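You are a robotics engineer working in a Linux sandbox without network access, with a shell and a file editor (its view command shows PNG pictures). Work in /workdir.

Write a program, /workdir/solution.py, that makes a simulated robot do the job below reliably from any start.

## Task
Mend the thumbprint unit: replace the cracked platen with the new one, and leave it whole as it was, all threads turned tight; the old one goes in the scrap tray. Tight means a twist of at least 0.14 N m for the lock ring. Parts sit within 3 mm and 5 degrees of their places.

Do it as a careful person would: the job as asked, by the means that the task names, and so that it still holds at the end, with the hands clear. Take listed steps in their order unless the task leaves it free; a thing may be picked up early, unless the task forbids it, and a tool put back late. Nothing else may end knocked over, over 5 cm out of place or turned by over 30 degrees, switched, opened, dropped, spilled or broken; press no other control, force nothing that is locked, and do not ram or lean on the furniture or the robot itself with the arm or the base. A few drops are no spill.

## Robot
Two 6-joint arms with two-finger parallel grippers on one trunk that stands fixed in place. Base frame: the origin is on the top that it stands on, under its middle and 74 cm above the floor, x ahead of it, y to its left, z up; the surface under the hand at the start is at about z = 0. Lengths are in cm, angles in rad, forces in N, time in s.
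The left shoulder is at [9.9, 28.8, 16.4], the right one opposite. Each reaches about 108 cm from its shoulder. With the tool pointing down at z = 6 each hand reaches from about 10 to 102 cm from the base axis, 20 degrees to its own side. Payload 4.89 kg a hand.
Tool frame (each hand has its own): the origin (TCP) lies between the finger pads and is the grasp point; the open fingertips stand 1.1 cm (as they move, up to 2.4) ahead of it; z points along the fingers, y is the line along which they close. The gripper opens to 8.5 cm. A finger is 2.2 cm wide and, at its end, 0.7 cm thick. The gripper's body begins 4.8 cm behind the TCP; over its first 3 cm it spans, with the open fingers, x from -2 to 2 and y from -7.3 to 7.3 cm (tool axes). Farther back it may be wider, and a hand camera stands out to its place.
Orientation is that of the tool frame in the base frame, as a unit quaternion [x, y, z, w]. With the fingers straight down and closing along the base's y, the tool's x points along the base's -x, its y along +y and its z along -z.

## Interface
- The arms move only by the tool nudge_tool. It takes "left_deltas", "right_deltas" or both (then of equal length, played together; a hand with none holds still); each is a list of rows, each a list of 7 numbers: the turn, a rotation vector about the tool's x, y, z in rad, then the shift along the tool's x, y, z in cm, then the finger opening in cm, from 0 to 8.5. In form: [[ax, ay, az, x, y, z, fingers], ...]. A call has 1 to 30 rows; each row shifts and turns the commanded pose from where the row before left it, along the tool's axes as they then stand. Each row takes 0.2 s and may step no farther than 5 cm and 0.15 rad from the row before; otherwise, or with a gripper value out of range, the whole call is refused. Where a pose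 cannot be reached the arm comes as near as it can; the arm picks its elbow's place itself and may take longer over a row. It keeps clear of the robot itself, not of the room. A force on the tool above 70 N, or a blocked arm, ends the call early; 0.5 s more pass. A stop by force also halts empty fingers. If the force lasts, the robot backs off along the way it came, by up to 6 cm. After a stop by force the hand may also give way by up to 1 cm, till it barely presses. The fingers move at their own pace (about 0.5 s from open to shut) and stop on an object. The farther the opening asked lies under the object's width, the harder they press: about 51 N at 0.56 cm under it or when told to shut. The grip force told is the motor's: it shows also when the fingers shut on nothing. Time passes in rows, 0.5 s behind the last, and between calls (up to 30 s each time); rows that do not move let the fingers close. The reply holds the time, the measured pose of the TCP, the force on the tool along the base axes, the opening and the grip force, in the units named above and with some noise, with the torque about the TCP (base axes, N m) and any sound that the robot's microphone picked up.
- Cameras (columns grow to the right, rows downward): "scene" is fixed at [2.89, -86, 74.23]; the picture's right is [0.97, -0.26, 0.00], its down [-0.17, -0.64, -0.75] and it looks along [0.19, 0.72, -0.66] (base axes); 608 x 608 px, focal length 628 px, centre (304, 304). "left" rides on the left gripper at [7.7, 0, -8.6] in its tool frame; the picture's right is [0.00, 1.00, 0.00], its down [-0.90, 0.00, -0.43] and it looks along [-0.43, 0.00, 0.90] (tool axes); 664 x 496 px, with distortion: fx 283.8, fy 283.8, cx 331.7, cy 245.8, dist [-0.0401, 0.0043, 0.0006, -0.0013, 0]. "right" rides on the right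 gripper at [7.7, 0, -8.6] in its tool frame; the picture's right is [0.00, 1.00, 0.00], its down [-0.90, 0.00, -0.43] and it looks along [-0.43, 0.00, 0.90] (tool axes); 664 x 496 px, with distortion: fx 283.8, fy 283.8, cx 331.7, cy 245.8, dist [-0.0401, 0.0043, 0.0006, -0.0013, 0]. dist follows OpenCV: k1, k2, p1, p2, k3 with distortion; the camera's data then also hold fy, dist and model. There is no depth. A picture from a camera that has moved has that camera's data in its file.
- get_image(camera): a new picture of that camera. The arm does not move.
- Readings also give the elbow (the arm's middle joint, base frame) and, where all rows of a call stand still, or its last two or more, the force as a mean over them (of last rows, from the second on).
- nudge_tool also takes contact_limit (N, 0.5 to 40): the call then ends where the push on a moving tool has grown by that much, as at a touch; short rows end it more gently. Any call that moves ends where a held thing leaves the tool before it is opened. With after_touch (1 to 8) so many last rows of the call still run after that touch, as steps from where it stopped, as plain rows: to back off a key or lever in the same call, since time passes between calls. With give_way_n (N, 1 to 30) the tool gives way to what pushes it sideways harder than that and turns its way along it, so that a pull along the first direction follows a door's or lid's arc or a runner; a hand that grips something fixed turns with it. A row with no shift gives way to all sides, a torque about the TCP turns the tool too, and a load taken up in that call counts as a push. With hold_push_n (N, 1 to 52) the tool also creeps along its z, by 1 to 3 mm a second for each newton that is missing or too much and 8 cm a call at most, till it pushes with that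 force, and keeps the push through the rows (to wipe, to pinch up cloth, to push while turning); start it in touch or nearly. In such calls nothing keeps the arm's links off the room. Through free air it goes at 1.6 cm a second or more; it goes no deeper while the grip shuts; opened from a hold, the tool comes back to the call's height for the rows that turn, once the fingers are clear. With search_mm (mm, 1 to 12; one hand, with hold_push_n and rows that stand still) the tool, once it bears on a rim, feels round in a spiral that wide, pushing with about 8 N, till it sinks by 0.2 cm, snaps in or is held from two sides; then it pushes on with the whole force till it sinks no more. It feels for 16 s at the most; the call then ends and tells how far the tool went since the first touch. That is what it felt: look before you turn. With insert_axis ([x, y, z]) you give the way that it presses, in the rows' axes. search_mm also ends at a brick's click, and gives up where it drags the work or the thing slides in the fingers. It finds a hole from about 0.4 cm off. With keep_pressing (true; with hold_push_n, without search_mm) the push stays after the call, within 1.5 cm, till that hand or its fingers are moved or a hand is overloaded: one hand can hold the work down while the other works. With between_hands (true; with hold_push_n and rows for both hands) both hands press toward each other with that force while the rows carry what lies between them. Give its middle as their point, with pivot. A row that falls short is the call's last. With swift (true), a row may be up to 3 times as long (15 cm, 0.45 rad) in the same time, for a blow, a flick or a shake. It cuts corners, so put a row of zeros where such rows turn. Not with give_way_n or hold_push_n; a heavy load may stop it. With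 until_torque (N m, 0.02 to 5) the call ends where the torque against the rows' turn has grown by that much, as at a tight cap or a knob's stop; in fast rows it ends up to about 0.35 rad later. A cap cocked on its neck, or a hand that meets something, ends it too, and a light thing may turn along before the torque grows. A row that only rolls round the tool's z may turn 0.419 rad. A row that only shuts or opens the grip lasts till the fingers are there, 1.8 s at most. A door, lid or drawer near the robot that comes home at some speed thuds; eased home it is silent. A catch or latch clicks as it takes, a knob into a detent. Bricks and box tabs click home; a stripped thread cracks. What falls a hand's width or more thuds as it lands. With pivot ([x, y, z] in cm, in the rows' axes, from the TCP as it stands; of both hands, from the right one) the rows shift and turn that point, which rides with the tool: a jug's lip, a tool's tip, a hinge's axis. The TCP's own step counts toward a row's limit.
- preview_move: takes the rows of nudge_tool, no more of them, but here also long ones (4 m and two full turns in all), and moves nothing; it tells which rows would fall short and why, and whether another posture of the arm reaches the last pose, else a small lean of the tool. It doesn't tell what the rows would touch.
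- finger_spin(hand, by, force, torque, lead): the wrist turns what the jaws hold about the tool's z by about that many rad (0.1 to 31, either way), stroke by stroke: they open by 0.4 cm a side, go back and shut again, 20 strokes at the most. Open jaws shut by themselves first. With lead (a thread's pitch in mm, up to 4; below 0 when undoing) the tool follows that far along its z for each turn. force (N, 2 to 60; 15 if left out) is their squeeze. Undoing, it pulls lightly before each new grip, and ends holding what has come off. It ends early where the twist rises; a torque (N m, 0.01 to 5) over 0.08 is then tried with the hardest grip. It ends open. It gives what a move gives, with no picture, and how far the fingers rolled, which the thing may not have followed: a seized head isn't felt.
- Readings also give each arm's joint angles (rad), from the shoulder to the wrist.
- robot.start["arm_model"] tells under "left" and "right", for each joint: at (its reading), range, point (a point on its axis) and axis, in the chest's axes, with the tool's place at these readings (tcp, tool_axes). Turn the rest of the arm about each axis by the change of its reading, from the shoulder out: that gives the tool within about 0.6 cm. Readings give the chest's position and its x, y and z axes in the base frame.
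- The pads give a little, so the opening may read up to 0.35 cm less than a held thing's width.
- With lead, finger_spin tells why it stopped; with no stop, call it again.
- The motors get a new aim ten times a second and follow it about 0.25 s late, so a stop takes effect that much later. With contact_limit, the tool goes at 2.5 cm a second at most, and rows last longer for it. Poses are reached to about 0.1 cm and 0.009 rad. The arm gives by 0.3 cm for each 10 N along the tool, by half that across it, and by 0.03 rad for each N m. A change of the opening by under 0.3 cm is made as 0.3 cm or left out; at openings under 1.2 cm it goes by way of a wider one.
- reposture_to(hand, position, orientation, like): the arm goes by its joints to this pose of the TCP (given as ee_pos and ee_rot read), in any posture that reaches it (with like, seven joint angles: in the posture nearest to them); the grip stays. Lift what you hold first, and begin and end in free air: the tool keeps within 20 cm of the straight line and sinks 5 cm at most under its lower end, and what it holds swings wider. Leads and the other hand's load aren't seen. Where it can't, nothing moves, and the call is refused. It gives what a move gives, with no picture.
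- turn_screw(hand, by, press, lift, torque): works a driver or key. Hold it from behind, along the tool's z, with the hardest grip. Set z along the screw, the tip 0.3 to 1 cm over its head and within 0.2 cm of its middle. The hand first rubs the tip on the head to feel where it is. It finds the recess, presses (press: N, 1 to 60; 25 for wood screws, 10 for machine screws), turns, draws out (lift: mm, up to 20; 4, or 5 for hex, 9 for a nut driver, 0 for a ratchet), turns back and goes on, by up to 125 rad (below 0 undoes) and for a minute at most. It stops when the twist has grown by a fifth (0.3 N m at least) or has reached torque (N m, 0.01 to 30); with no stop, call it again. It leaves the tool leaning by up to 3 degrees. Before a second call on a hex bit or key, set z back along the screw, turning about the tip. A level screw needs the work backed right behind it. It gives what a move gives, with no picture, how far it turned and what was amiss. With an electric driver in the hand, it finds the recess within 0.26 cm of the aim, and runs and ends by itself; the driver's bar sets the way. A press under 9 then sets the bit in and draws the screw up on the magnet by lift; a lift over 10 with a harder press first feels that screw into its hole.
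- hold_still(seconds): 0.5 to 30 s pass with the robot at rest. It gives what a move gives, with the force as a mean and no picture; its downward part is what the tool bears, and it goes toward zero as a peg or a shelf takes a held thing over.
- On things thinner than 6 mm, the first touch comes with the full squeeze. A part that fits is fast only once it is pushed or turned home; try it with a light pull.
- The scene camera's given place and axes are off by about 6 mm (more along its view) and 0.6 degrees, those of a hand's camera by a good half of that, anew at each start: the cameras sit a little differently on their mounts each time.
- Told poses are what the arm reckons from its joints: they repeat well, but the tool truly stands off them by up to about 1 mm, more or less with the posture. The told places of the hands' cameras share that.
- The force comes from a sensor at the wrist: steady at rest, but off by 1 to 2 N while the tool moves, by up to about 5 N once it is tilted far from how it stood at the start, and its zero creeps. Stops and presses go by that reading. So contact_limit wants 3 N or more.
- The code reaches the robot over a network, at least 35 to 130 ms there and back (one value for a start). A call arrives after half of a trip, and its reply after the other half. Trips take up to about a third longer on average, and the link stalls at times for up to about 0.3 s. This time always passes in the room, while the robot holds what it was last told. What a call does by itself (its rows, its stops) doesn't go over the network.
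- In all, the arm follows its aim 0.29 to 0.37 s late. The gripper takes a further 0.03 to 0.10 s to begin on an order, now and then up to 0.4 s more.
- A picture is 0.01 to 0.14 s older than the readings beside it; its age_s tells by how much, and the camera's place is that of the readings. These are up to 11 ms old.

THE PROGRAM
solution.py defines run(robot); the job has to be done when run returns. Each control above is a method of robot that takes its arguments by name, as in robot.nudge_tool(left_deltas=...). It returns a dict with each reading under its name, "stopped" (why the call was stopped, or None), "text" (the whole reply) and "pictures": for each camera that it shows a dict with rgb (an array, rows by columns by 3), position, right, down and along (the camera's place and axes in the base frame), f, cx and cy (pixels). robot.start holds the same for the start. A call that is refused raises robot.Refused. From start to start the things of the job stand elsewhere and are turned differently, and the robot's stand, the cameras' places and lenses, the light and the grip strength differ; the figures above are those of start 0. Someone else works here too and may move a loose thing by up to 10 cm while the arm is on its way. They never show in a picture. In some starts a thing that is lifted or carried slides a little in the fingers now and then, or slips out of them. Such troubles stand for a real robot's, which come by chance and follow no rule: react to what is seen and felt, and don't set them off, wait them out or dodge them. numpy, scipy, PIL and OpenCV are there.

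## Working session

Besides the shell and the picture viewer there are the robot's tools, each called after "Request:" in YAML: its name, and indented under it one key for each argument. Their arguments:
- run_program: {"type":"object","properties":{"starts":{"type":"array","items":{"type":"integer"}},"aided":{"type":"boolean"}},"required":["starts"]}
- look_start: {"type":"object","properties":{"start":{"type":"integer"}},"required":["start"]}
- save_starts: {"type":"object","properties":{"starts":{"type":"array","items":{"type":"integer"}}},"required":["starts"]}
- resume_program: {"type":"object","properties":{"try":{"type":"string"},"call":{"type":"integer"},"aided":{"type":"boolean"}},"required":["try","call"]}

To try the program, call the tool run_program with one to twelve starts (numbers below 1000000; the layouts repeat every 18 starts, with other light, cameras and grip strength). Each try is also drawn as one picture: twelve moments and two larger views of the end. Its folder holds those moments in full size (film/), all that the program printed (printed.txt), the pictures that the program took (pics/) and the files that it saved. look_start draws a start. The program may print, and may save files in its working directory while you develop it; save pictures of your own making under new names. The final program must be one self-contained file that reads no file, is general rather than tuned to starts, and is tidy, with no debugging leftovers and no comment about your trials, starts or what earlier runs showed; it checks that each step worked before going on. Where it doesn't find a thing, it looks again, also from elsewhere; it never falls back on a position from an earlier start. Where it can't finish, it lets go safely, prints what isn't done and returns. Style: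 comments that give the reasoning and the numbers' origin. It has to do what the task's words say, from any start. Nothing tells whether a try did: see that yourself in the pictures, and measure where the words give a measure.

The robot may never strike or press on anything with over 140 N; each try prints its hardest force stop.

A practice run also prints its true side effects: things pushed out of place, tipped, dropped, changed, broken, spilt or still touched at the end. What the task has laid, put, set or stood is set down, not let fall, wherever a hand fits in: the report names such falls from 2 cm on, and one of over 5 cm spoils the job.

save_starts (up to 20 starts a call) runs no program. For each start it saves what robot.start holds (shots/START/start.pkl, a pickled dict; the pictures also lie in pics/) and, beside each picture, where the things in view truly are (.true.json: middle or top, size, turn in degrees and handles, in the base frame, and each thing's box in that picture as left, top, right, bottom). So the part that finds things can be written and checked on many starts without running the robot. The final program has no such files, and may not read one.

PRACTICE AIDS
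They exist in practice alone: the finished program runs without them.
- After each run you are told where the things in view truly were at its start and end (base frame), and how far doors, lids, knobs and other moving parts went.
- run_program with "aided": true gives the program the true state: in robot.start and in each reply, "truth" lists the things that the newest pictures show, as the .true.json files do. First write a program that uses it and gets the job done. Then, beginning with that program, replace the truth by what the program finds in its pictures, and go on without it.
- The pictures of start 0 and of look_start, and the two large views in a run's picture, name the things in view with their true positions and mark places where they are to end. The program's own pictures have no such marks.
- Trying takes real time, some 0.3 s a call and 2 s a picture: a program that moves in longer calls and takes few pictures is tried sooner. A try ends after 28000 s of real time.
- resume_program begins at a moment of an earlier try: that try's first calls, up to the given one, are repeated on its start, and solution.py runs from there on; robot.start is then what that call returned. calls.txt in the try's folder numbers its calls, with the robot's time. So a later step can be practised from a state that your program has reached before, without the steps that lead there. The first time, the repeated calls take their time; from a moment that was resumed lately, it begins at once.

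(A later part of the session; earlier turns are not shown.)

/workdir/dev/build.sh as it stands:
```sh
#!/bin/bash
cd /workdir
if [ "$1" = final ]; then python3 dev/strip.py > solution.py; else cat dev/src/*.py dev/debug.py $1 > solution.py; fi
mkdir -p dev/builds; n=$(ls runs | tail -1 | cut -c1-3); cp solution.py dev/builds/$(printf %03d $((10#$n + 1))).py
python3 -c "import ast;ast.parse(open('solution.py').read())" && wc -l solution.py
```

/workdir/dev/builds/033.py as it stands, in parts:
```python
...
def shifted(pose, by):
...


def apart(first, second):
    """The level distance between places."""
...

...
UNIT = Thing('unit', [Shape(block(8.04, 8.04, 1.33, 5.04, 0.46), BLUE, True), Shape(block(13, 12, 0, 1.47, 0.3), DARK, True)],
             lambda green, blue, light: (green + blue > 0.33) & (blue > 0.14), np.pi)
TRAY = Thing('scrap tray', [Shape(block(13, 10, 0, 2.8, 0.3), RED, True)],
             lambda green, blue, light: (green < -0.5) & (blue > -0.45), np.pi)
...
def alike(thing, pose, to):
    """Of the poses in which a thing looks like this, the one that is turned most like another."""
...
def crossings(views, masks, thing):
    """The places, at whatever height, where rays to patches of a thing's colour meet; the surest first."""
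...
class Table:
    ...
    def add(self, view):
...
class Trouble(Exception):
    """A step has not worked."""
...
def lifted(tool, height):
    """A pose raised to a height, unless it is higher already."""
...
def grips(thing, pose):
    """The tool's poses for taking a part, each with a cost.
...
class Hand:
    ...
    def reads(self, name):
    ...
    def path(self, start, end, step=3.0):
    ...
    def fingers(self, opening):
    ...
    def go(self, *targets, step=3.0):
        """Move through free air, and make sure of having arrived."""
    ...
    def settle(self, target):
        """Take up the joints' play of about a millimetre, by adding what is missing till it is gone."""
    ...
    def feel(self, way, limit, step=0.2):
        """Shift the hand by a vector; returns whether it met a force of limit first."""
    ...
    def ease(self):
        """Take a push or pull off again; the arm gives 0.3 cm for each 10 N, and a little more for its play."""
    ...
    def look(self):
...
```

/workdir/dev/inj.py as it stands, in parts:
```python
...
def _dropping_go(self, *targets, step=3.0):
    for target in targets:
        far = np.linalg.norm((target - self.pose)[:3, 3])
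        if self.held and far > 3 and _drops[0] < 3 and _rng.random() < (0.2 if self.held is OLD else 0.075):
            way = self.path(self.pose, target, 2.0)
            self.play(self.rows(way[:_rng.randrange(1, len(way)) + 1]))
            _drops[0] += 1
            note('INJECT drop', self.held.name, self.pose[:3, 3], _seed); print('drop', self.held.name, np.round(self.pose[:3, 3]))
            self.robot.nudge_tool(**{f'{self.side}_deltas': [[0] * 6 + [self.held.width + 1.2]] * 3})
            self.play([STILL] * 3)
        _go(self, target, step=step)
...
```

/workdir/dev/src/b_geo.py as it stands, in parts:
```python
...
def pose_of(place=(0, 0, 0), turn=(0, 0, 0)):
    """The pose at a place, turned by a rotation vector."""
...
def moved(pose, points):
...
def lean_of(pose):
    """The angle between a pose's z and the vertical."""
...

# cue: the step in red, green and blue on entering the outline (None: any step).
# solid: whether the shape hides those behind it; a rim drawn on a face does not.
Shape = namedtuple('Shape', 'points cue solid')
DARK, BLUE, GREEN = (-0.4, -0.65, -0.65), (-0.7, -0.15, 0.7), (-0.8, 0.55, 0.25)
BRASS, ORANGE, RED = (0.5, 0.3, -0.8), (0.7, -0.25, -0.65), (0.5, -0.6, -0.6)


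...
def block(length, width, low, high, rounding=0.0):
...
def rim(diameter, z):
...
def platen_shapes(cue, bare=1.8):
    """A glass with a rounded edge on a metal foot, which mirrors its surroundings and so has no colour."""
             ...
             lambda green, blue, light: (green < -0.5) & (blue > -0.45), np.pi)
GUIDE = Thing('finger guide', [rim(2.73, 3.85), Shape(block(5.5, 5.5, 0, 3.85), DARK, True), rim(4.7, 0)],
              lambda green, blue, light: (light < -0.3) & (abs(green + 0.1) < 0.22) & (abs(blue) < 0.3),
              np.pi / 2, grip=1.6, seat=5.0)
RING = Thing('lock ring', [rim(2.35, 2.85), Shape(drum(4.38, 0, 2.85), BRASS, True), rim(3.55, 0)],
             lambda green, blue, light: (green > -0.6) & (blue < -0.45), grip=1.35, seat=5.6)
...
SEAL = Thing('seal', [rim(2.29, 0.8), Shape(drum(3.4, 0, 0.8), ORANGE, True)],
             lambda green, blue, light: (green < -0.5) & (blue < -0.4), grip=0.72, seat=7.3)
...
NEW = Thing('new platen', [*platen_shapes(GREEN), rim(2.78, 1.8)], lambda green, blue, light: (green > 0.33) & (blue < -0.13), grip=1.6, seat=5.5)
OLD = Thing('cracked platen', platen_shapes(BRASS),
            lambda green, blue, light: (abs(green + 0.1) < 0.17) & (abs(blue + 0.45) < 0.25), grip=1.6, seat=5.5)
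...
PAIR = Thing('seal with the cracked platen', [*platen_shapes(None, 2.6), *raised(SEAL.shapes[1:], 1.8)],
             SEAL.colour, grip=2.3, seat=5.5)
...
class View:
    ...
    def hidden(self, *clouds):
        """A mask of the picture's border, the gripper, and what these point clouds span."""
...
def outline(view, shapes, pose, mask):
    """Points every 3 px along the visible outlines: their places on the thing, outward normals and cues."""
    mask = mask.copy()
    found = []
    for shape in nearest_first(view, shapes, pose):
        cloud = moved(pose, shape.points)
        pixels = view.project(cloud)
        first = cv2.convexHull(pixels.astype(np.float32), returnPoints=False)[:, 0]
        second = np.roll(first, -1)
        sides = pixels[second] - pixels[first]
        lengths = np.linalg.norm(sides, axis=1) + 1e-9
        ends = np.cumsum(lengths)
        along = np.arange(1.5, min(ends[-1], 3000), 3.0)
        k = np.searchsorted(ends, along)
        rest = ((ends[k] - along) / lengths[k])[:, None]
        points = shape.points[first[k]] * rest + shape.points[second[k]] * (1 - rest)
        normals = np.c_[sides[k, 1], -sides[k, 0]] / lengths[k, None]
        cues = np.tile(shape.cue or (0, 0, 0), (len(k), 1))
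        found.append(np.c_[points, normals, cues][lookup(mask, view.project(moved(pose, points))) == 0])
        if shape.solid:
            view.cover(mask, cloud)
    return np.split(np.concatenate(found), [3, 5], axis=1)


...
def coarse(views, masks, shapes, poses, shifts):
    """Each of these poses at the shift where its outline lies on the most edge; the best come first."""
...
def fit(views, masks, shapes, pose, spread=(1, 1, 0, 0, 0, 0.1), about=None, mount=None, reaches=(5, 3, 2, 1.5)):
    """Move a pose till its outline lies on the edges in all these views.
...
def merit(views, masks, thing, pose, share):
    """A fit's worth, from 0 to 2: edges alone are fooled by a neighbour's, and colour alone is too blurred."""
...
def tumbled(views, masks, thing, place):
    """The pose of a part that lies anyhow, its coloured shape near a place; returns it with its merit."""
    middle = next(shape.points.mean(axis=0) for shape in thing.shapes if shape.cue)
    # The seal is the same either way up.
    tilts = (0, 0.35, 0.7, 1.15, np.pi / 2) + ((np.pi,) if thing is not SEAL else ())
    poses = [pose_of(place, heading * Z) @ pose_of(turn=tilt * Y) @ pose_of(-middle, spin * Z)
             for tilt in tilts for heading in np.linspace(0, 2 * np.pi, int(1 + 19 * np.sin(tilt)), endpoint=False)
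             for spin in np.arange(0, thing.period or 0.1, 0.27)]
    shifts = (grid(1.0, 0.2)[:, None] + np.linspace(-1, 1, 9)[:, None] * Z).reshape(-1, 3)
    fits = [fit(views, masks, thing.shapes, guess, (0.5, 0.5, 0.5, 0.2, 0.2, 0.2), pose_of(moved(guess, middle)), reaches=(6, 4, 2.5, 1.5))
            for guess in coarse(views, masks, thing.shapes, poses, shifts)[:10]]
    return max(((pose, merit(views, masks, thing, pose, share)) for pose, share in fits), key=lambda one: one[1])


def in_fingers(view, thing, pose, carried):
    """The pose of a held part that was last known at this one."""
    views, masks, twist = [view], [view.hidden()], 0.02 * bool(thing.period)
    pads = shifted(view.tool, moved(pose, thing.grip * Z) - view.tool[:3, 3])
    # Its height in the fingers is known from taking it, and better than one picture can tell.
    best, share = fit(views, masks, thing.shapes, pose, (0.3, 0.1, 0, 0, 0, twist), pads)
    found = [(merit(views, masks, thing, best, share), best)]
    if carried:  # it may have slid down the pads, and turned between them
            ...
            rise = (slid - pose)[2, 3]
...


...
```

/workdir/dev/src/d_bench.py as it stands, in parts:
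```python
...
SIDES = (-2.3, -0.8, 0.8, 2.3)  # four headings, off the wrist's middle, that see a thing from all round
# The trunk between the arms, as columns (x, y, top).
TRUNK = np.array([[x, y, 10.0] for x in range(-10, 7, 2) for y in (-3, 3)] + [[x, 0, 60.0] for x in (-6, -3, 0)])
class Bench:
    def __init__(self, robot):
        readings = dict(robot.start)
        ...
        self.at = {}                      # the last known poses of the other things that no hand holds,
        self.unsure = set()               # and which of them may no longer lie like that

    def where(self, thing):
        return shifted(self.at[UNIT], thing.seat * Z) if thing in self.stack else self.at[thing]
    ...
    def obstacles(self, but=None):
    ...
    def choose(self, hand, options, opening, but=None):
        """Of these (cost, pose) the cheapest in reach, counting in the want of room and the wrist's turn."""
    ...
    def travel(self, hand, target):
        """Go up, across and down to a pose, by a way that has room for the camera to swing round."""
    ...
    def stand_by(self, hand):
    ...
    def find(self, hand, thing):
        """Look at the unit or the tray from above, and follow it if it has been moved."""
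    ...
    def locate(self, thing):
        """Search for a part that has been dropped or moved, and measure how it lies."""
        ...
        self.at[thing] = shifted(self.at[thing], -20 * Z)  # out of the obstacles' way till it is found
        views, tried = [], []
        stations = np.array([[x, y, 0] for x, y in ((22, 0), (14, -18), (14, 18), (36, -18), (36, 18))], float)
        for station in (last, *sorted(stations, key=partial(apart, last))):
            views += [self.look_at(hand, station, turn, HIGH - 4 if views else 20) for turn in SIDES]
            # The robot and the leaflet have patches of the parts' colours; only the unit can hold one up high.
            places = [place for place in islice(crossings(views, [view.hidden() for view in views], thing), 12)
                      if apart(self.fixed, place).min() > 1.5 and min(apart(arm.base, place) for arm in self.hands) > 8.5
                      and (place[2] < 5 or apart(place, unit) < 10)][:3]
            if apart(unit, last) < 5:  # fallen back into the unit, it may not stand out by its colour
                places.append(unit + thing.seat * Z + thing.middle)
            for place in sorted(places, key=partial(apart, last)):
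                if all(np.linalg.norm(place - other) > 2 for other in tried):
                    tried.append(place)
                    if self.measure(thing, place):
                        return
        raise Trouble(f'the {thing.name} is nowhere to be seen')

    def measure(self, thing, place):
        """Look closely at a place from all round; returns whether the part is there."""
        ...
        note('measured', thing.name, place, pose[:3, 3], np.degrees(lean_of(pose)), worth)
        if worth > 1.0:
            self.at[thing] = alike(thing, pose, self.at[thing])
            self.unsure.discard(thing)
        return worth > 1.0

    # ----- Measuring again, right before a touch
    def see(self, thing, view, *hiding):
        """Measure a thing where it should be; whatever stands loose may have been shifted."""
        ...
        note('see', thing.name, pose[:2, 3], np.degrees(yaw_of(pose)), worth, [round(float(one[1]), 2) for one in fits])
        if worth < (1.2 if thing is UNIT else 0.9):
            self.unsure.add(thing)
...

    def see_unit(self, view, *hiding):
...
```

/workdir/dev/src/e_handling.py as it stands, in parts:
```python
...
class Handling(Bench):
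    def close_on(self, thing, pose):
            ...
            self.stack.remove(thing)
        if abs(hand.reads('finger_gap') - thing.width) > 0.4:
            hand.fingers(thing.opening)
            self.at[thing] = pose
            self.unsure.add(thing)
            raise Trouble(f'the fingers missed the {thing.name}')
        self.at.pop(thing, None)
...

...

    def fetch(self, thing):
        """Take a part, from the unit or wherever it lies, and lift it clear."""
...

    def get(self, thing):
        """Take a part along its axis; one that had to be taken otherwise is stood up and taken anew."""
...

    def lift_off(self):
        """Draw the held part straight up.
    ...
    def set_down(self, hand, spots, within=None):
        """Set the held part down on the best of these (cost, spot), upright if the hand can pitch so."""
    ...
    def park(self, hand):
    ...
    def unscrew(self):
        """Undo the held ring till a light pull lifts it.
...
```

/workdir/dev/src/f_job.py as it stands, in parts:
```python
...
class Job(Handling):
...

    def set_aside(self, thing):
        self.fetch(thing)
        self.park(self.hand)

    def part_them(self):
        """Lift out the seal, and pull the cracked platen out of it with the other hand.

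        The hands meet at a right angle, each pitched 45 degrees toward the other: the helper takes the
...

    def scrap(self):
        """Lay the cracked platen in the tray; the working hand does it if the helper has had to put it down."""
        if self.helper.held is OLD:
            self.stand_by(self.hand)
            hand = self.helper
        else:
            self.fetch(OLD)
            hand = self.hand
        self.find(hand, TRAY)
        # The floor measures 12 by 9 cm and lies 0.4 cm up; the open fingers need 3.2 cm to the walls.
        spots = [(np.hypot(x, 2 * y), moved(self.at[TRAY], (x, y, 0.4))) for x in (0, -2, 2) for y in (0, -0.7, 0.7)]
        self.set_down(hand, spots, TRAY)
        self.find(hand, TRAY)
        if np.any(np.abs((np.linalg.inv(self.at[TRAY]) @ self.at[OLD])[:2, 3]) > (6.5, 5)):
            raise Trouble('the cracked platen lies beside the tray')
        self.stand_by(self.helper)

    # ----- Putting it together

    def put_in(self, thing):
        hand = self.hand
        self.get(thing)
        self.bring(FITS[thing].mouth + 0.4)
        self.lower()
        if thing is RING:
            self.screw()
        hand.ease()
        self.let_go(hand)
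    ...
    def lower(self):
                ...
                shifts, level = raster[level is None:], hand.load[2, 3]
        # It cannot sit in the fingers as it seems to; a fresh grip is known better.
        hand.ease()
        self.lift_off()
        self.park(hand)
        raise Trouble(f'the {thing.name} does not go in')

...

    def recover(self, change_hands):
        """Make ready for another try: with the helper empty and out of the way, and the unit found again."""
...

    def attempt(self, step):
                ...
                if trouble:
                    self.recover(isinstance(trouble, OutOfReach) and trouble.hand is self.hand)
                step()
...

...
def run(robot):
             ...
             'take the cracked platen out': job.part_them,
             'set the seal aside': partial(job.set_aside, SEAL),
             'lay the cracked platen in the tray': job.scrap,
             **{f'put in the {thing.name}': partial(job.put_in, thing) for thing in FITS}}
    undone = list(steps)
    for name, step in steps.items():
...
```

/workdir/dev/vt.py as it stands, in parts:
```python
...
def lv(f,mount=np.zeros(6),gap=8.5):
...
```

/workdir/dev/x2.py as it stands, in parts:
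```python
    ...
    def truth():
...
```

View /workdir/pics/a.png

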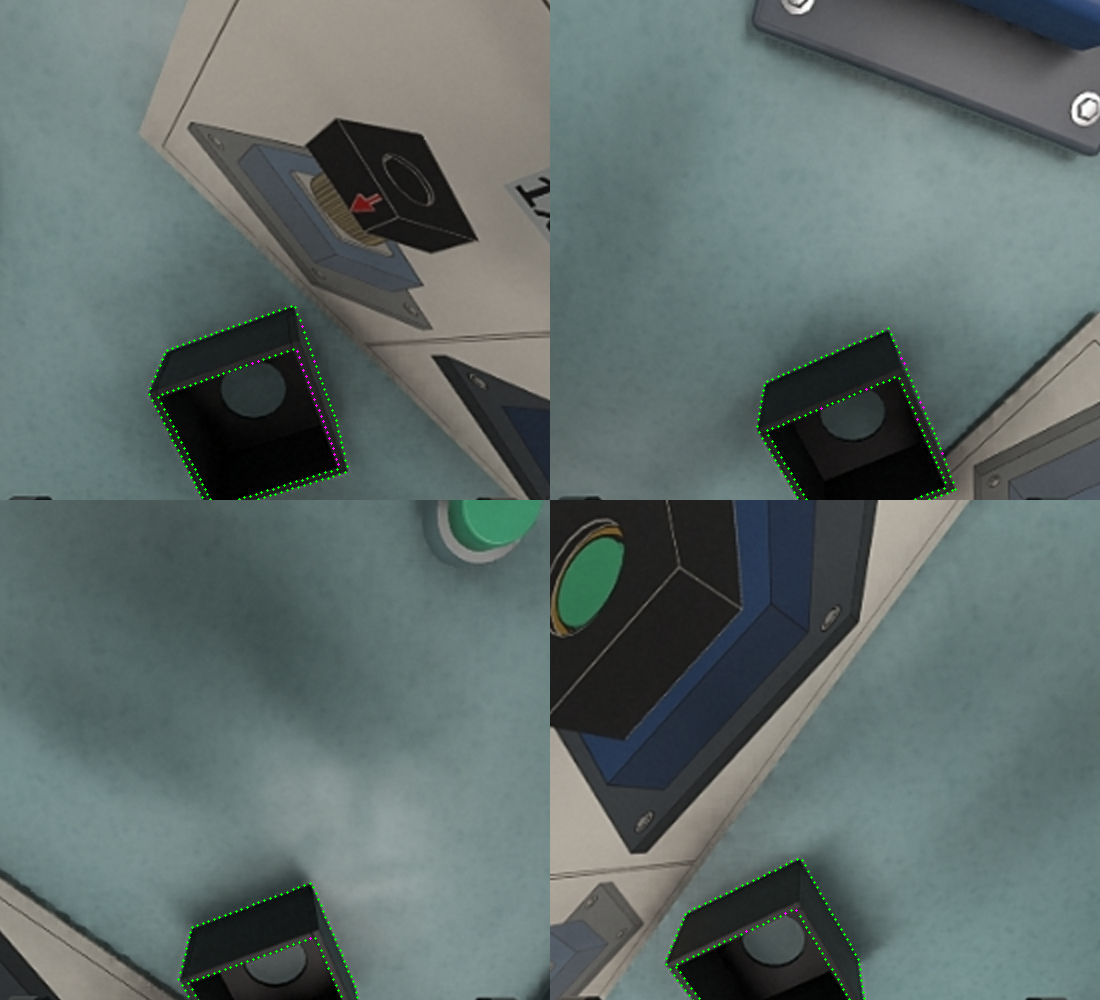

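```bash
cd /workdir && python3 - <<'EOF'
p='dev/src/b_geo.py'
s=open(p).read()
s=s.replace("""Shape(block(5.5, 5.5, 0, 3.85), DARK, True), rim(4.7, 0)],""","""Shape(block(5.5, 5.5, 0, 3.85), DARK, True), Shape(block(4.92, 4.92, 0, 0), None, False)],""")
s=s.replace("""# cue: the step in red, green and blue on entering the outline (None: any step).
""","""# cue: the step in red, green and blue on entering the outline (ANY: any step; None: nor has it a colour).
""")
s=s.replace("""BRASS, ORANGE, RED = (0.5, 0.3, -0.8), (0.7, -0.25, -0.65), (0.5, -0.6, -0.6)
""","""BRASS, ORANGE, RED, ANY = (0.5, 0.3, -0.8), (0.7, -0.25, -0.65), (0.5, -0.6, -0.6), (0, 0, 0)
""")
s=s.replace("platen_shapes(BRASS)","platen_shapes(ANY)").replace("shape.cue or (0, 0, 0)","shape.cue or ANY")
old=s[s.index("    fits = [fit(views, masks, thing.shapes, guess, (0.5, 0.5, 0.5, 0.2, 0.2, 0.2)"):s.index("def in_fingers")]
new='''
    def refined(guess):
        pose, share = fit(views, masks, thing.shapes, guess, (0.5, 0.5, 0.5, 0.2, 0.2, 0.2), pose_of(moved(guess, middle)),
                          reaches=(6, 4, 2.5, 1.5))
        return pose, merit(views, masks, thing, pose, share)

    best = max(map(refined, coarse(views, masks, thing.shapes, poses, shifts)[:10]), key=lambda one: one[1])
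    if thing in (GUIDE, RING):  # only their rims tell their top from their foot
        return max(best, refined(best[0] @ pose_of(2 * middle, np.pi * X)), key=lambda one: one[1])
    return best


'''
s=s.replace(old,new)
open(p,'w').write(s)
EOF
cat > dev/t13.py <<'EOF'
exec(open('/workdir/dev/vt.py').read())
import glob, re, sys
names = {t.name: t for t in (GUIDE, RING, SEAL, NEW, OLD, PAIR)}
tn = {GUIDE: 'finger guide', RING: 'lock ring', SEAL: 'platen seal', NEW: 'platen', OLD: 'cracked platen', PAIR: 'cracked platen'}
jobs = []
for f in sorted(sum((glob.glob(f'runs/{r}_start*/log.txt') for r in sys.argv[2:]), [])):
    vs, seen = [], []
    for l in open(f):
        m = re.search(r' v(\d{3}) ', l)
        if m: vs.append(int(m[1]))
        m = re.search(r' measured ([a-z ]+) \[([^\]]*)\] \[([^\]]*)\] ([\d.]+) ([\d.]+)', l)
        if m:
            place = np.array(m[2].split(), float)
            if any(n == m[1] and np.linalg.norm(place - q) < 2.5 and float(m[5]) < 1.1 for n, q in seen): continue
            seen.append((m[1], place)); jobs.append((f[:-8], vs[-4:], names[m[1]], place, float(m[4]), float(m[5])))
for d, ns, thing, place, lean0, worth0 in jobs[int(sys.argv[1])::2]:
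    if not os.path.exists(f'{d}/v{ns[0]:03d}.pkl'): continue
    vs = [lv(f'{d}/v{n:03d}.pkl', None) for n in ns]; ms = [v.hidden() for v in vs]
    pose, worth = tumbled(vs, ms, thing, place)
    t = next((v.truth[tn[thing]] for v in vs[::-1] if 'centre' in v.truth.get(tn[thing], {})), None)
    mid = moved(pose, (OLD if thing is PAIR else thing).middle)
    print(d[5:], ns[-1], thing.name[:9].ljust(9), f'was {worth0:.2f}/{lean0:3.0f} now {worth:.2f}/{np.degrees(lean_of(pose)):3.0f}', mid.round(1),
          f"err {np.linalg.norm(mid - t['centre']):.1f} tilt {t['tilt']}" if t else '-', flush=True)
EOF
export OMP_NUM_THREADS=1; (timeout 570 python3 dev/t13.py 0 022 027 031 032 033 > /tmp/e0 &  timeout 570 python3 dev/t13.py 1 022 027 031 032 033 > /tmp/e1; wait); cat /tmp/e0 /tmp/e1 | wc -l; cat /tmp/e0 /tmp/e1 | awk '{for(i=1;i<=NF;i++) if($i=="now") print $(i+1), $0}' | sort -n | cut -d' ' -f2- | awk '{for(i=1;i<=NF;i++) if($i=="now") w=$(i+1)+0; if (w>0.55) print}'
```

```text
210
033_start113 267 cracked p was 0.42/ 43 now 0.56/ 45 [ 31.5 -12.4   2.2] -
033_start114 114 cracked p was 0.49/ 42 now 0.58/ 45 [44.5 -7.2  4.7] err 13.3 tilt 180
033_start115 43 cracked p was 0.43/ 99 now 0.58/ 41 [ 25.2 -18.    0.9] err 96.1 tilt 90
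033_start118 53 cracked p was 0.47/ 91 now 0.58/ 41 [30.1 22.4  2.2] err 36.6 tilt 0
033_start120 78 cracked p was 0.44/ 99 now 0.63/ 14 [13.3  6.7  5.5] err 19.9 tilt 90
033_start115 80 cracked p was 0.55/ 40 now 0.64/ 39 [ 25.2 -18.    0.5] err 95.8 tilt 90
033_start114 122 cracked p was 0.54/ 83 now 0.65/ 62 [45.2 -5.5  0.4] err 11.7 tilt 180
033_start114 72 cracked p was 0.39/ 88 now 0.65/ 13 [28.9 -5.1  5.4] err 15.8 tilt 180
033_start114 76 cracked p was 0.54/ 94 now 0.65/ 38 [45.1 -6.2  3.1] err 12.4 tilt 180
033_start113 84 cracked p was 0.90/178 now 0.93/179 [ 9.  20.6  1.5] -
033_start114 80 cracked p was 1.08/178 now 1.05/178 [40.3  5.1  1.5] err 0.1 tilt 180
033_start114 49 seal with was 1.31/  3 now 1.33/  3 [28.1  3.8 -0.3] err 12.5 tilt 180
027_start11 34 lock ring was 1.38/  1 now 1.39/  1 [ 31.6 -13.4   7.5] err 0.1 tilt 0
033_start120 42 seal with was 1.40/  4 now 1.40/  0 [26.9 -5.9 -0.2] err 19.1 tilt 90
033_start120 54 seal      was 1.46/  1 now 1.46/  2 [28.4 10.5  0.5] err 0.1 tilt 180
033_start122 51 cracked p was 1.17/ 88 now 1.47/ 88 [21.2  8.1  1.9] err 0.1 tilt 90
033_start122 90 cracked p was 1.16/ 90 now 1.48/ 90 [22.8  7.6  1.9] err 0.1 tilt 90
027_start7 48 seal      was 1.49/  0 now 1.49/  0 [32.5 -9.1  0.5] err 0.1 tilt 0
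033_start123 38 seal      was 1.49/  1 now 1.49/  0 [37.  -6.   0.4] err 0.0 tilt 0
022_start10 62 seal      was 1.50/  1 now 1.50/  1 [41.   2.2  0.5] err 0.1 tilt 0
033_start114 61 seal      was 1.50/  0 now 1.50/  0 [30.4  9.4  0.5] err 0.1 tilt 0
033_start119 191 seal      was 1.50/  0 now 1.50/  0 [ 14.5 -14.8   0.4] err 0.1 tilt 0
032_start102 47 seal      was 1.51/  0 now 1.51/  0 [29.9 18.5  0.5] err 0.1 tilt 0
033_start120 65 seal      was 1.51/  0 now 1.51/  1 [22.2  8.1  0.5] err 0.1 tilt 180
022_start10 51 seal      was 1.51/ 32 now 1.52/ 32 [15.2 15.4  8.7] err 0.1 tilt 32
033_start114 400 lock ring was 1.52/ 90 now 1.52/ 90 [44.9 -6.6  2.1] err 0.1 tilt 90
033_start122 112 seal      was 1.52/  1 now 1.52/  0 [34.9 -1.9  0.5] err 0.1 tilt 0
033_start112 71 seal      was 1.53/  1 now 1.53/  0 [ 35.8 -10.    0.5] err 0.1 tilt 0
033_start114 430 lock ring was 1.54/ 90 now 1.54/ 90 [44.9 -6.6  2.1] err 0.0 tilt 90
033_start118 296 seal      was 1.54/  1 now 1.54/  0 [ 1.9 15.1  0.4] err 0.1 tilt 0
031_start0 58 seal      was 1.55/  0 now 1.55/  1 [30.3  8.8  0.4] err 0.1 tilt 0
033_start114 410 lock ring was 1.55/ 90 now 1.55/ 90 [44.9 -6.6  2.2] err 0.1 tilt 90
033_start114 440 lock ring was 1.53/ 90 now 1.55/ 90 [44.9 -6.6  2.1] err 0.1 tilt 90
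033_start114 370 lock ring was 1.55/ 90 now 1.56/ 90 [44.9 -6.6  2.2] err 0.1 tilt 90
033_start122 40 cracked p was 1.25/  5 now 1.56/  0 [18.7 15.7  2.1] err 0.1 tilt 0
033_start114 380 lock ring was 1.58/ 90 now 1.57/ 90 [44.9 -6.6  2.1] err 0.0 tilt 90
033_start114 390 lock ring was 1.57/ 90 now 1.57/ 90 [44.9 -6.6  2.1] err 0.0 tilt 90
033_start114 420 lock ring was 1.57/ 90 now 1.58/ 90 [44.9 -6.6  2.1] err 0.0 tilt 90
022_start2 210 finger gu was 1.59/  0 now 1.59/  0 [22.2 -5.3  6.9] err 0.0 tilt 0
022_start8 425 new plate was 1.62/  1 now 1.60/  1 [33.   0.1  1.7] err 0.1 tilt 0
033_start123 61 cracked p was 1.30/ 90 now 1.60/ 90 [32.2 23.7  1.8] err 0.1 tilt 90
022_start10 96 finger gu was 1.61/  0 now 1.61/  0 [15.1 15.1  7. ] err 0.1 tilt 0
022_start8 102 new plate was 1.64/  2 now 1.62/  2 [35.4 -6.8  1.7] err 0.1 tilt 0
022_start8 262 new plate was 1.62/  0 now 1.62/  0 [33.  -0.1  1.7] err 0.1 tilt 0
022_start8 76 new plate was 1.62/  0 now 1.63/  0 [33.   0.1  1.7] err 0.1 tilt 0
027_start2 37 seal with was 1.63/ 54 now 1.63/ 54 [22.6 -5.9  7.5] err 0.1 tilt 54
033_start123 49 cracked p was 1.68/ 89 now 1.63/ 89 [14.  15.   1.4] err 0.0 tilt 90
022_start8 320 new plate was 1.64/  1 now 1.64/  1 [33.1 -0.1  1.7] err 0.1 tilt 0
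022_start8 414 new plate was 1.64/  1 now 1.64/  1 [32.9  0.1  1.7] err 0.1 tilt 0
022_start2 115 new plate was 1.66/  1 now 1.65/  0 [ 38.1 -11.    1.7] err 0.1 tilt 0
022_start8 146 new plate was 1.65/  0 now 1.65/  0 [32.9  0.   1.7] err 0.1 tilt 0
022_start8 171 new plate was 1.67/  0 now 1.65/  0 [33.   0.1  1.7] err 0.1 tilt 0
022_start8 193 new plate was 1.66/  1 now 1.65/  1 [33.1 -0.1  1.6] err 0.1 tilt 0
022_start8 218 new plate was 1.66/  1 now 1.65/  1 [33.  -0.   1.7] err 0.1 tilt 0
022_start8 240 new plate was 1.65/  0 now 1.65/  1 [33.1 -0.   1.7] err 0.1 tilt 0
022_start8 276 new plate was 1.66/  1 now 1.65/  1 [33.   0.   1.7] err 0.1 tilt 0
022_start2 137 new plate was 1.67/  0 now 1.66/  0 [ 38.  -11.    1.6] err 0.1 tilt 0
022_start8 43 new plate was 1.65/  1 now 1.66/  1 [33.  -0.1  1.7] err 0.1 tilt 0
022_start8 65 new plate was 1.67/  1 now 1.66/  1 [33.   0.1  1.7] err 0.1 tilt 0
027_start5 72 lock ring was 1.65/ 91 now 1.66/ 91 [ 31.1 -12.3   2.2] err 0.0 tilt 90
022_start8 345 new plate was 1.68/  1 now 1.67/  2 [34.  -3.9  1.7] err 0.1 tilt 0
022_start8 392 new plate was 1.68/  2 now 1.67/  2 [34.  -4.   1.7] err 0.1 tilt 0
022_start2 104 new plate was 1.68/  0 now 1.68/  0 [ 37.8 -10.2   1.7] err 0.1 tilt 0
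022_start2 126 new plate was 1.70/  0 now 1.68/  1 [ 38.1 -11.1   1.6] err 0.1 tilt 0
022_start2 148 new plate was 1.67/  1 now 1.68/  0 [ 38.  -11.    1.6] err 0.1 tilt 0
022_start8 113 new plate was 1.68/  0 now 1.68/  1 [33.  -0.   1.7] err 0.1 tilt 0
022_start8 160 new plate was 1.68/  1 now 1.68/  0 [33.1  0.   1.7] err 0.1 tilt 0
022_start8 298 new plate was 1.68/  1 now 1.68/  1 [33.1 -0.   1.7] err 0.1 tilt 0
022_start8 367 new plate was 1.68/  2 now 1.68/  2 [34.1 -3.9  1.7] err 0.1 tilt 0
022_start8 403 new plate was 1.66/  1 now 1.68/  0 [33.  -0.1  1.7] err 0.1 tilt 0
033_start113 42 seal      was 1.68/ 90 now 1.68/ 90 [28.6 -2.9  1.7] -
033_start120 103 cracked p was 1.75/ 89 now 1.68/ 89 [38.  12.1  1.4] err 0.1 tilt 90
033_start120 82 cracked p was 1.75/ 90 now 1.68/ 89 [31.2 14.3  1.4] err 0.1 tilt 90
033_start119 165 finger gu was 1.44/  1 now 1.68/180 [ 39.8 -30.    1.9] -
022_start11 195 finger gu was 1.69/  0 now 1.69/  0 [ 31.6 -13.4   7. ] err 0.1 tilt 0
022_start2 160 new plate was 1.69/  0 now 1.69/  0 [ 37.9 -10.9   1.6] err 0.1 tilt 0
022_start8 204 new plate was 1.68/  0 now 1.69/  0 [33.   0.   1.7] err 0.1 tilt 0
022_start8 378 new plate was 1.70/  0 now 1.69/  0 [34.  -4.1  1.7] err 0.1 tilt 0
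022_start8 436 new plate was 1.70/  1 now 1.69/  1 [33.  -0.   1.7] err 0.1 tilt 0
022_start8 90 new plate was 1.70/  0 now 1.69/  1 [33.   0.1  1.7] err 0.1 tilt 0
027_start11 59 new plate was 1.69/ 89 now 1.69/ 90 [15.3 -8.3  1.5] err 0.1 tilt 90
033_start113 53 seal      was 1.69/ 90 now 1.69/ 90 [ 11.9 -12.    1.7] -
022_start8 135 new plate was 1.70/  1 now 1.70/  1 [33.   0.1  1.7] err 0.1 tilt 0
022_start8 309 new plate was 1.71/  0 now 1.70/  0 [33.1 -0.   1.7] err 0.1 tilt 0
032_start107 39 seal with was 1.70/ 82 now 1.70/ 81 [40.5 16.8  1.6] err 0.0 tilt 83
033_start123 87 new plate was 1.71/ 89 now 1.70/ 89 [ 12.9 -19.9   1.4] err 0.1 tilt 90
022_start8 124 new plate was 1.71/  0 now 1.71/  1 [32.8  0.1  1.7] err 0.1 tilt 0
022_start8 287 new plate was 1.72/  0 now 1.71/  0 [33.   0.1  1.7] err 0.1 tilt 0
022_start8 356 new plate was 1.71/  1 now 1.71/  0 [34.  -4.   1.7] err 0.1 tilt 0
033_start118 41 cracked p was 0.81/  6 now 1.71/  0 [ 20.7 -13.    2.1] err 0.1 tilt 0
022_start5 118 lock ring was 1.72/ 90 now 1.72/ 91 [ 15.  -15.1   2.2] err 0.0 tilt 90
022_start5 84 lock ring was 1.73/ 91 now 1.72/ 91 [ 17.4 -13.8   2.2] err 0.1 tilt 90
022_start5 95 lock ring was 1.72/ 90 now 1.72/ 90 [ 16.9 -14.1   2.2] err 0.0 tilt 90
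027_start5 53 new plate was 1.71/  1 now 1.72/  1 [ 17.6 -17.2   1.6] err 0.1 tilt 0
027_start5 97 lock ring was 1.72/ 91 now 1.72/ 91 [ 12.9 -12.3   2.2] err 0.0 tilt 90
022_start5 140 lock ring was 1.73/ 91 now 1.73/ 91 [ 17.  -14.    2.1] err 0.1 tilt 90
022_start5 151 lock ring was 1.73/ 91 now 1.73/ 91 [ 16.7 -14.2   2.2] err 0.0 tilt 90
022_start5 162 lock ring was 1.74/ 91 now 1.73/ 91 [ 17.3 -13.7   2.2] err 0.1 tilt 90
022_start5 62 lock ring was 1.73/ 91 now 1.73/ 91 [38.6  0.9  2.2] err 0.1 tilt 90
022_start8 334 new plate was 1.75/  1 now 1.73/  0 [33.   0.1  1.6] err 0.0 tilt 0
032_start107 50 seal with was 1.73/ 82 now 1.73/ 82 [35.7  5.6  1.6] err 0.0 tilt 83
033_start114 34 lock ring was 1.73/ 90 now 1.73/ 90 [47.9 -0.1  2.2] err 0.1 tilt 90
022_start5 106 lock ring was 1.74/ 90 now 1.74/ 90 [ 16.3 -14.4   2.2] err 0.0 tilt 90
022_start5 129 lock ring was 1.75/ 91 now 1.74/ 91 [ 16.9 -14.    2.1] err 0.1 tilt 90
022_start5 73 lock ring was 1.74/ 91 now 1.74/ 91 [ 16.4 -14.3   2.2] err 0.0 tilt 90
022_start8 251 new plate was 1.74/  0 now 1.74/  0 [32.9  0.1  1.7] err 0.1 tilt 0
022_start8 54 new plate was 1.73/  1 now 1.74/  1 [33.   0.1  1.7] err 0.1 tilt 0
033_start112 55 new plate was 1.75/  2 now 1.74/  2 [ 11.6 -15.8   1.7] err 0.1 tilt 0
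027_start5 34 lock ring was 1.74/180 now 1.74/180 [ 22.2 -14.3   1.5] err 0.1 tilt 180
022_start11 123 new plate was 1.74/  0 now 1.75/  0 [43.7 -2.8  1.7] err 0.2 tilt 0
022_start8 182 new plate was 1.76/  0 now 1.75/  0 [32.9  0.2  1.7] err 0.1 tilt 0
027_start5 111 lock ring was 1.75/  0 now 1.75/  0 [36.7 -8.2  1.4] err 0.1 tilt 0
033_start123 97 new plate was 1.74/ 88 now 1.75/ 89 [ 12.9 -19.9   1.4] err 0.1 tilt 90
022_start11 144 new plate was 1.77/  0 now 1.76/  0 [43.4 -1.1  1.7] err 0.1 tilt 0
022_start11 44 new plate was 1.75/  0 now 1.76/  0 [43.1 -1.   1.7] err 0.2 tilt 0
022_start8 229 new plate was 1.75/  0 now 1.76/  1 [32.9  0.1  1.7] err 0.1 tilt 0
027_start11 70 new plate was 1.77/ 89 now 1.76/ 89 [22.8  1.3  1.5] err 0.1 tilt 90
022_start5 34 lock ring was 1.76/180 now 1.76/180 [40.   4.3  1.5] err 0.1 tilt 180
022_start11 83 new plate was 1.78/  0 now 1.77/  0 [43.  -1.   1.7] err 0.1 tilt 0
022_start12 188 new plate was 1.77/  0 now 1.77/  0 [28.9  0.1  1.7] err 0.1 tilt 0
022_start12 423 new plate was 1.79/  1 now 1.77/  0 [29.  -0.   1.7] err 0.1 tilt 0
027_start14 53 lock ring was 1.78/  1 now 1.77/  1 [ -1.6 -18.6   1.4] err 0.1 tilt 0
027_start5 86 lock ring was 1.76/ 91 now 1.77/ 91 [ 22.  -17.7   2.2] err 0.1 tilt 90
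031_start0 42 new plate was 1.77/  0 now 1.77/  0 [ 15.2 -17.2   1.6] err 0.1 tilt 0
033_start112 44 new plate was 1.78/  1 now 1.77/  1 [ 11.3 -15.7   1.7] err 0.1 tilt 0
031_start4 36 lock ring was 1.77/180 now 1.77/180 [37.8 12.5  1.5] err 0.1 tilt 180
022_start12 255 new plate was 1.78/  0 now 1.78/  0 [28.9  0.   1.6] err 0.1 tilt 0
022_start12 267 new plate was 1.79/  0 now 1.78/  0 [28.9  0.1  1.7] err 0.1 tilt 0
022_start12 289 new plate was 1.78/  0 now 1.78/  0 [28.8  0.1  1.7] err 0.1 tilt 0
022_start2 170 new plate was 1.77/  1 now 1.78/  1 [31.8 -4.8  1.7] err 0.1 tilt 0
031_start4 55 new plate was 1.77/  1 now 1.78/  1 [  7.7 -22.4   1.6] err 0.1 tilt 0
033_start118 333 finger gu was 1.75/ 90 now 1.78/ 90 [44.7  6.1  2.8] err 0.1 tilt 90
022_start11 158 new plate was 1.79/  0 now 1.79/  0 [41.6 -0.6  1.7] err 0.1 tilt 0
022_start12 110 new plate was 1.77/  0 now 1.79/  0 [29.   0.   1.6] err 0.1 tilt 0
022_start12 121 new plate was 1.79/  1 now 1.79/  0 [29.   0.1  1.6] err 0.1 tilt 0
022_start12 143 new plate was 1.80/  0 now 1.79/  0 [28.9  0.1  1.6] err 0.1 tilt 0
022_start12 244 new plate was 1.79/  0 now 1.79/  1 [28.9  0.1  1.6] err 0.1 tilt 0
022_start12 300 new plate was 1.78/  0 now 1.79/  0 [28.9  0.   1.7] err 0.1 tilt 0
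022_start12 323 new plate was 1.78/  1 now 1.79/  1 [28.9  0.1  1.7] err 0.1 tilt 0
022_start12 334 new plate was 1.79/  0 now 1.79/  0 [28.9  0.   1.7] err 0.1 tilt 0
022_start12 345 new plate was 1.79/  0 now 1.79/  0 [28.9  0.1  1.7] err 0.1 tilt 0
022_start12 356 new plate was 1.79/  1 now 1.79/  1 [29.  -0.   1.7] err 0.1 tilt 0
022_start12 379 new plate was 1.78/  0 now 1.79/  0 [28.9  0.   1.6] err 0.1 tilt 0
022_start12 401 new plate was 1.79/  1 now 1.79/  0 [28.9  0.1  1.7] err 0.1 tilt 0
022_start12 468 new plate was 1.79/  1 now 1.79/  1 [28.9  0.1  1.7] err 0.1 tilt 0
022_start12 65 new plate was 1.79/  1 now 1.79/  0 [29.  -0.   1.7] err 0.1 tilt 0
031_start11 57 lock ring was 1.79/  0 now 1.79/  0 [48.5 -9.3  1.5] err 0.2 tilt 0
031_start4 76 lock ring was 1.78/ 91 now 1.79/ 91 [41.4 -0.2  2.2] err 0.1 tilt 90
033_start112 86 lock ring was 1.80/  0 now 1.79/  0 [39.9  7.6  1.5] err 0.1 tilt 0
022_start12 177 new plate was 1.79/  0 now 1.80/  0 [28.9  0.1  1.7] err 0.1 tilt 0
022_start12 211 new plate was 1.80/  0 now 1.80/  1 [28.9  0.1  1.6] err 0.0 tilt 0
022_start12 222 new plate was 1.79/  1 now 1.80/  1 [28.9  0.   1.7] err 0.1 tilt 0
022_start12 23 finger gu was 1.73/ 90 now 1.80/ 90 [ 15.2 -12.1   2.7] err 0.0 tilt 90
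022_start12 233 new plate was 1.79/  1 now 1.80/  0 [29.1  0.   1.7] err 0.1 tilt 0
022_start12 311 new plate was 1.80/  1 now 1.80/  0 [28.9  0.   1.7] err 0.1 tilt 0
022_start12 367 new plate was 1.80/  0 now 1.80/  1 [29.   0.   1.7] err 0.1 tilt 0
022_start12 446 new plate was 1.80/  1 now 1.80/  1 [28.9  0.1  1.7] err 0.1 tilt 0
022_start12 457 new plate was 1.80/  0 now 1.80/  0 [28.8 -0.   1.6] err 0.1 tilt 0
022_start12 479 new plate was 1.78/  1 now 1.80/  0 [29.  -0.   1.7] err 0.1 tilt 0
022_start5 173 lock ring was 1.80/  0 now 1.80/  0 [39.   1.   1.4] err 0.1 tilt 0
032_start104 67 finger gu was 1.80/  0 now 1.80/  0 [ 29.1 -25.5   1.9] err 0.1 tilt 0
033_start118 344 finger gu was 1.77/ 90 now 1.80/ 90 [27.9  4.   2.8] err 0.1 tilt 90
033_start123 108 new plate was 1.80/ 89 now 1.80/ 89 [ 26.1 -18.2   1.4] err 0.1 tilt 90
022_start12 155 new plate was 1.81/  0 now 1.81/  0 [29.  -0.   1.7] err 0.1 tilt 0
022_start12 166 new plate was 1.81/  0 now 1.81/  0 [28.9  0.   1.6] err 0.1 tilt 0
022_start12 278 new plate was 1.81/  0 now 1.81/  0 [29.   0.   1.7] err 0.1 tilt 0
022_start12 390 new plate was 1.81/  1 now 1.81/  0 [29.  -0.   1.7] err 0.1 tilt 0
022_start12 87 new plate was 1.80/  0 now 1.81/  0 [28.9 -0.   1.7] err 0.1 tilt 0
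022_start12 99 new plate was 1.81/  0 now 1.81/  0 [29.   0.1  1.7] err 0.1 tilt 0
032_start105 82 finger gu was 1.81/  0 now 1.81/  0 [34.2 -6.2  1.9] err 0.1 tilt 0
022_start11 72 new plate was 1.82/ 89 now 1.82/ 90 [43.1 -1.1  1.5] err 0.2 tilt 90
022_start12 132 new plate was 1.81/  0 now 1.82/  0 [28.9  0.   1.6] err 0.1 tilt 0
022_start12 199 new plate was 1.82/  0 now 1.82/  0 [29.1 -0.   1.6] err 0.1 tilt 0
022_start12 412 new plate was 1.82/  0 now 1.82/  0 [28.9  0.   1.6] err 0.1 tilt 0
022_start12 435 new plate was 1.82/  1 now 1.82/  1 [28.8  0.1  1.7] err 0.1 tilt 0
022_start12 54 new plate was 1.82/  0 now 1.82/  0 [29.  -0.1  1.6] err 0.1 tilt 0
022_start12 76 new plate was 1.82/  0 now 1.83/  1 [28.8  0.   1.6] err 0.0 tilt 0
022_start9 44 new plate was 1.83/  0 now 1.84/  0 [36.   7.   1.7] err 0.1 tilt 0
022_start0 25 finger gu was 1.85/  0 now 1.85/  0 [32.6 -2.9  1.9] err 0.0 tilt 0
022_start11 61 new plate was 1.84/ 90 now 1.85/ 90 [42.  -1.8  1.5] err 0.1 tilt 90
```

```bash
cd /workdir && grep -h -B1 'is not where it was' runs/0{22,27,31,32,33}_start*/log.txt | grep ' see ' | sed 's/.* see //' | cut -c1-80 | sort | awk '{printf "%s | ", $0}'; echo; grep -h ' see ' runs/0{27,31,32,33}_start*/log.txt | grep -v 'see unit' | sed 's/.* see //; s/\[[^]]*\]//; s/\[.*//' | awk '{print $NF, $1}' | sort -n | head -30 | tr '\n' ';'; echo; grep -h ' closed ' runs/0{27,31,32,33}_start*/log.txt | sed 's/.* closed //; s/ \[.*//' | awk '{g=$NF; $NF=""; if(!($0 in lo)||g<lo[$0])lo[$0]=g; if(g>hi[$0])hi[$0]=g} END{for(k in lo)print k,lo[k],hi[k]}'
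python3 - <<'EOF'
p='dev/src/d_bench.py'
s=open(p).read()
old=s[s.index("            # The robot and the leaflet have patches"):s.index("        raise Trouble(f'the {thing.name} is nowhere")]
new='''            # The robot and the leaflet have patches of the parts' colours; only the unit can hold one up high.
            places = [place for place in islice(crossings(views, [view.hidden() for view in views], thing), 20)
                      if min(apart(arm.base, place) for arm in self.hands) > 8.5 and (place[2] < 5 or apart(place, unit) < 10)]
            # A patch that lies within some other thing is most likely a part of that.
            places = sorted(places, key=lambda place: np.any((apart(columns, place) < 1.5) & (columns[:, 2] > place[2])))[:3]
            if apart(unit, last) < 5:  # fallen back into the unit, it may not stand out by its colour
                places.insert(1, unit + thing.seat * Z + thing.middle)
            for place in places:
                if all(np.linalg.norm(place - other) > 2 for other in tried):
                    tried.append(place)
                    if self.measure(thing, place):
                        return
'''
s=s.replace(old,new)
s=s.replace("        views, tried = [], []\n","        views, tried, columns = [], [], self.obstacles(but=TRAY)\n")
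s=s.replace('''        if worth > 1.0:
            self.at[thing] = alike(thing, pose, self.at[thing])
            self.unsure.discard(thing)
        return worth > 1.0
''','''        if worth > SEEN:
            self.at[thing] = alike(thing, pose, self.at[thing])
            self.unsure.discard(thing)
        return worth > SEEN
''')
s=s.replace("(1.2 if thing is UNIT else 0.9)","(1.2 if thing is UNIT else SEEN)")
s=s.replace("# The trunk between the arms","SEEN = 0.8    # a part's least merit: an overturned platen shows little colour, and earns hardly more\n# The trunk between the arms")
s=s.replace("""        self.unsure = set()               # and which of them may no longer lie like that
""","""        self.unsure = set()               # and which of them may no longer lie like that
        self.failed = []                  # the tool's poses in which taking a part has failed
""")
open(p,'w').write(s)

p='dev/src/e_handling.py'
s=open(p).read()
s=s.replace('''        if abs(hand.reads('finger_gap') - thing.width) > 0.4:
            hand.fingers(thing.opening)
            self.at[thing] = pose
            self.unsure.add(thing)
''','''        if not -0.4 < hand.reads('finger_gap') - thing.width < 0.2:  # the pads give by up to 0.35 cm
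            hand.fingers(thing.opening)
            self.at[thing] = pose
            self.unsure.add(thing)
            self.failed.append(hand.pose)
''')
old=s[s.index("    def fetch(self, thing):"):s.index("    def get(self, thing):")]
new='''    def stands(self, thing):
        """Whether a part is known to stand upright on the table."""
        return thing in self.at and thing not in self.unsure and self.at[thing][2, 3] < 0.3 and lean_of(self.at[thing]) < 0.1

    def fetch(self, thing):
        """Take a part, from the unit or wherever it lies, and lift it clear."""
        hand = self.hand
        if hand.held is thing:
            return
        if hand.held:
            self.park(hand)
        if thing in self.unsure:
            self.locate(thing)
        pose = self.where(thing)
        if lean_of(pose) > 0.3:  # it may have rolled up against another part, which is easier to take
            for other in filter(self.stands, (GUIDE, RING, SEAL, NEW)):
                if apart(self.at[other][:3, 3], moved(pose, thing.middle)) < other.radius + thing.radius + 1:
                    self.fetch(other)
                    self.park(hand)
        self.close_on(thing, self.straddle(thing, pose))
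        if thing is RING:
            self.unscrew()
        self.lift_off()

    def straddle(self, thing, pose):
        """Bring the open fingers down round a part; returns its pose as last seen."""
        hand = self.hand
        options = [(cost + 8 * sum(np.abs(tool - other).max() < 0.6 for other in self.failed), tool) for cost, tool in grips(thing, pose)]
        grip = np.linalg.inv(pose) @ self.choose(hand, options, thing.opening, thing)
        hand.opening = thing.opening
        top = moved(pose, thing.points)[:, 2].max()
        for _ in range(3):  # with the fingertips 1.5 cm over it
            self.travel(hand, lifted(pose @ grip, top + 4))
            before, view = pose, hand.look()
            pose = shifted(self.see_unit(view), thing.seat * Z) if thing in self.stack else self.see(thing, view)
            if apart(before[:3, 3], pose[:3, 3]) < 0.4:
                break
        tool = pose @ grip
        hand.go(lifted(tool, top + 3))
        if hand.feel((tool - hand.pose)[:3, 3], 5, 0.3):
            self.failed.append(tool)
            if hand.pose[2, 3] > tool[2, 3] + 0.8:
                if thing not in self.stack:
                    self.unsure.add(thing)
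                raise Trouble(f'the fingers met something on their way to the {thing.name}')
            tool = lifted(tool, hand.pose[2, 3] + 0.25)  # a shallower grip, with room for the tips to swing
        hand.settle(tool)
        return pose

'''
s=s.replace(old,new)
open(p,'w').write(s)

p='dev/src/f_job.py'
s=open(p).read()
s=s.replace('''    def set_aside(self, thing):
        self.fetch(thing)
        self.park(self.hand)
''','''    def set_aside(self, thing):
        """Stand a part on the table; left lying, it would roll away."""
        for _ in range(3):
            if not self.stands(thing):
                self.fetch(thing)
                self.park(self.hand)
''')
old=s[s.index("    def scrap(self):"):s.index("    # ----- Putting it together")]
new='''    def scrap(self):
        """Lay the cracked platen in the tray; the working hand does it if the helper has not got it."""
        hand = self.hand
        if hand.held is SEAL:
            self.park(hand)
        if self.helper.held is OLD:
            self.stand_by(hand)
            hand = self.helper
        elif OLD in self.at:
            if OLD in self.unsure:
                self.locate(OLD)
            if self.scrapped(hand):
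                return
            self.fetch(OLD)
        self.find(hand, TRAY)
        # The floor measures 12 by 9 cm and lies 0.4 cm up; the open fingers need 3.2 cm to the walls.
        spots = [(np.hypot(x, 2 * y), moved(self.at[TRAY], (x, y, 0.4))) for x in (0, -2, 2) for y in (0, -0.7, 0.7)]
        self.set_down(hand, spots, TRAY)
        if not self.scrapped(hand):
            raise Trouble('the cracked platen lies beside the tray')
        self.stand_by(self.helper)

    def scrapped(self, hand):
        self.find(hand, TRAY)
        return np.all(np.abs(moved(np.linalg.inv(self.at[TRAY]) @ self.at[OLD], OLD.middle)) < (6, 4.5, 2.8))

'''
s=s.replace(old,new)
s=s.replace('''        # It cannot sit in the fingers as it seems to; a fresh grip is known better.
        hand.ease()
        self.lift_off()
        self.park(hand)
''','''        # It cannot sit in the fingers as it seems to; it is put down, to be measured afresh.
        hand.ease()
        self.lift_off()
        self.park(hand)
        self.unsure.add(thing)
''')
old=s[s.index("    def recover(self, change_hands):"):s.index("        self.stand_by(self.helper)\n        if self.hand.calibrated")]
new='''    def recover(self, trouble):
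        """Make ready for another try: with the helper out of the way, and the unit found again."""
        if UNIT not in self.at:
            return
        stranded = isinstance(trouble, OutOfReach)
        if stranded and trouble.hand is self.hand:
            self.hand, self.helper = self.helper, self.hand
        if self.helper.held and (stranded or self.helper.held is not OLD):
            self.stand_by(self.hand)
            self.park(self.helper)
'''
s=s.replace(old,new)
s=s.replace("self.recover(isinstance(trouble, OutOfReach) and trouble.hand is self.hand)","self.recover(trouble)")
s=s.replace("""             'set the seal aside': partial(job.set_aside, SEAL),
             'lay the cracked platen in the tray': job.scrap,
""","""             'lay the cracked platen in the tray': job.scrap,
             'set the seal aside': partial(job.set_aside, SEAL),
""")
open(p,'w').write(s)
EOF
sed -i 's/(0.2 if self.held is OLD else 0.075)/(0.06 if self.held is OLD else 0.08)/; s/_drops\[0\] < 3/_drops[0] < 2/' dev/inj.py; dev/build.sh dev/inj.py
```

```text
cracked platen [ 19.97 -12.87] -131.72 0.82 [0.28, 0.29] | cracked platen [ 9.1  20.53] 40.34 0.83 [0.83] | cracked platen [40.28  5.2 ] 52.32 0.89 [0.83] | finger guide [ 27.3  -20.55] 86.64 0.28 [0.05, 0.16] | finger guide [37.14 -2.36] 157.53 0.42 [0.12, 0.14] | lock ring [42.74 -1.03] 32.64 0.07 [0.06, 0.07] | new platen [ 11.46 -16.31] 0.18 0.08 [0.08, 0.06] | new platen [ 13.44 -21.37] 17.92 0.77 [0.56, 0.55] | new platen [ 18.92 -14.83] -0.11 0.09 [0.07, 0.09] | new platen [ 24.54 -16.23] 0.14 0.09 [0.06, 0.09] | new platen [ 38.41 -10.82] 18.36 0.22 [0.08, 0.22] | new platen [33.07  1.72] -2.49 0.15 [0.13, 0.15] | seal [ 25.74 -14.43] 22.77 0.1 [0.06, 0.1] | seal [29.04 12.59] -45.35 0.11 [0.01, 0.11] | seal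 [29.53  1.74] -23.11 0.24 [0.08, 0.11] | unit [ 31.53 -13.9 ] 92.43 0.98 [0.15, 0.23] | 
0.07 lock;0.08 new;0.09 new;0.09 new;0.1 seal;0.11 seal;0.24 seal;0.28 finger;0.42 finger;0.77 new;0.82 cracked;0.83 cracked;0.89 cracked;1.06 cracked;1.25 cracked;1.25 seal;1.37 lock;1.37 seal;1.4 finger;1.43 seal;1.44 finger;1.48 cracked;1.49 seal;1.51 finger;1.51 finger;1.52 finger;1.52 lock;1.52 seal;1.53 finger;1.53 finger;
new platen  2.75 2.82
finger guide  5.47 5.49
lock ring  4.27 4.42
cracked platen  2.77 3.12
seal with the cracked platen  3.26 3.41
seal  3.26 3.41
1562 solution.py
```

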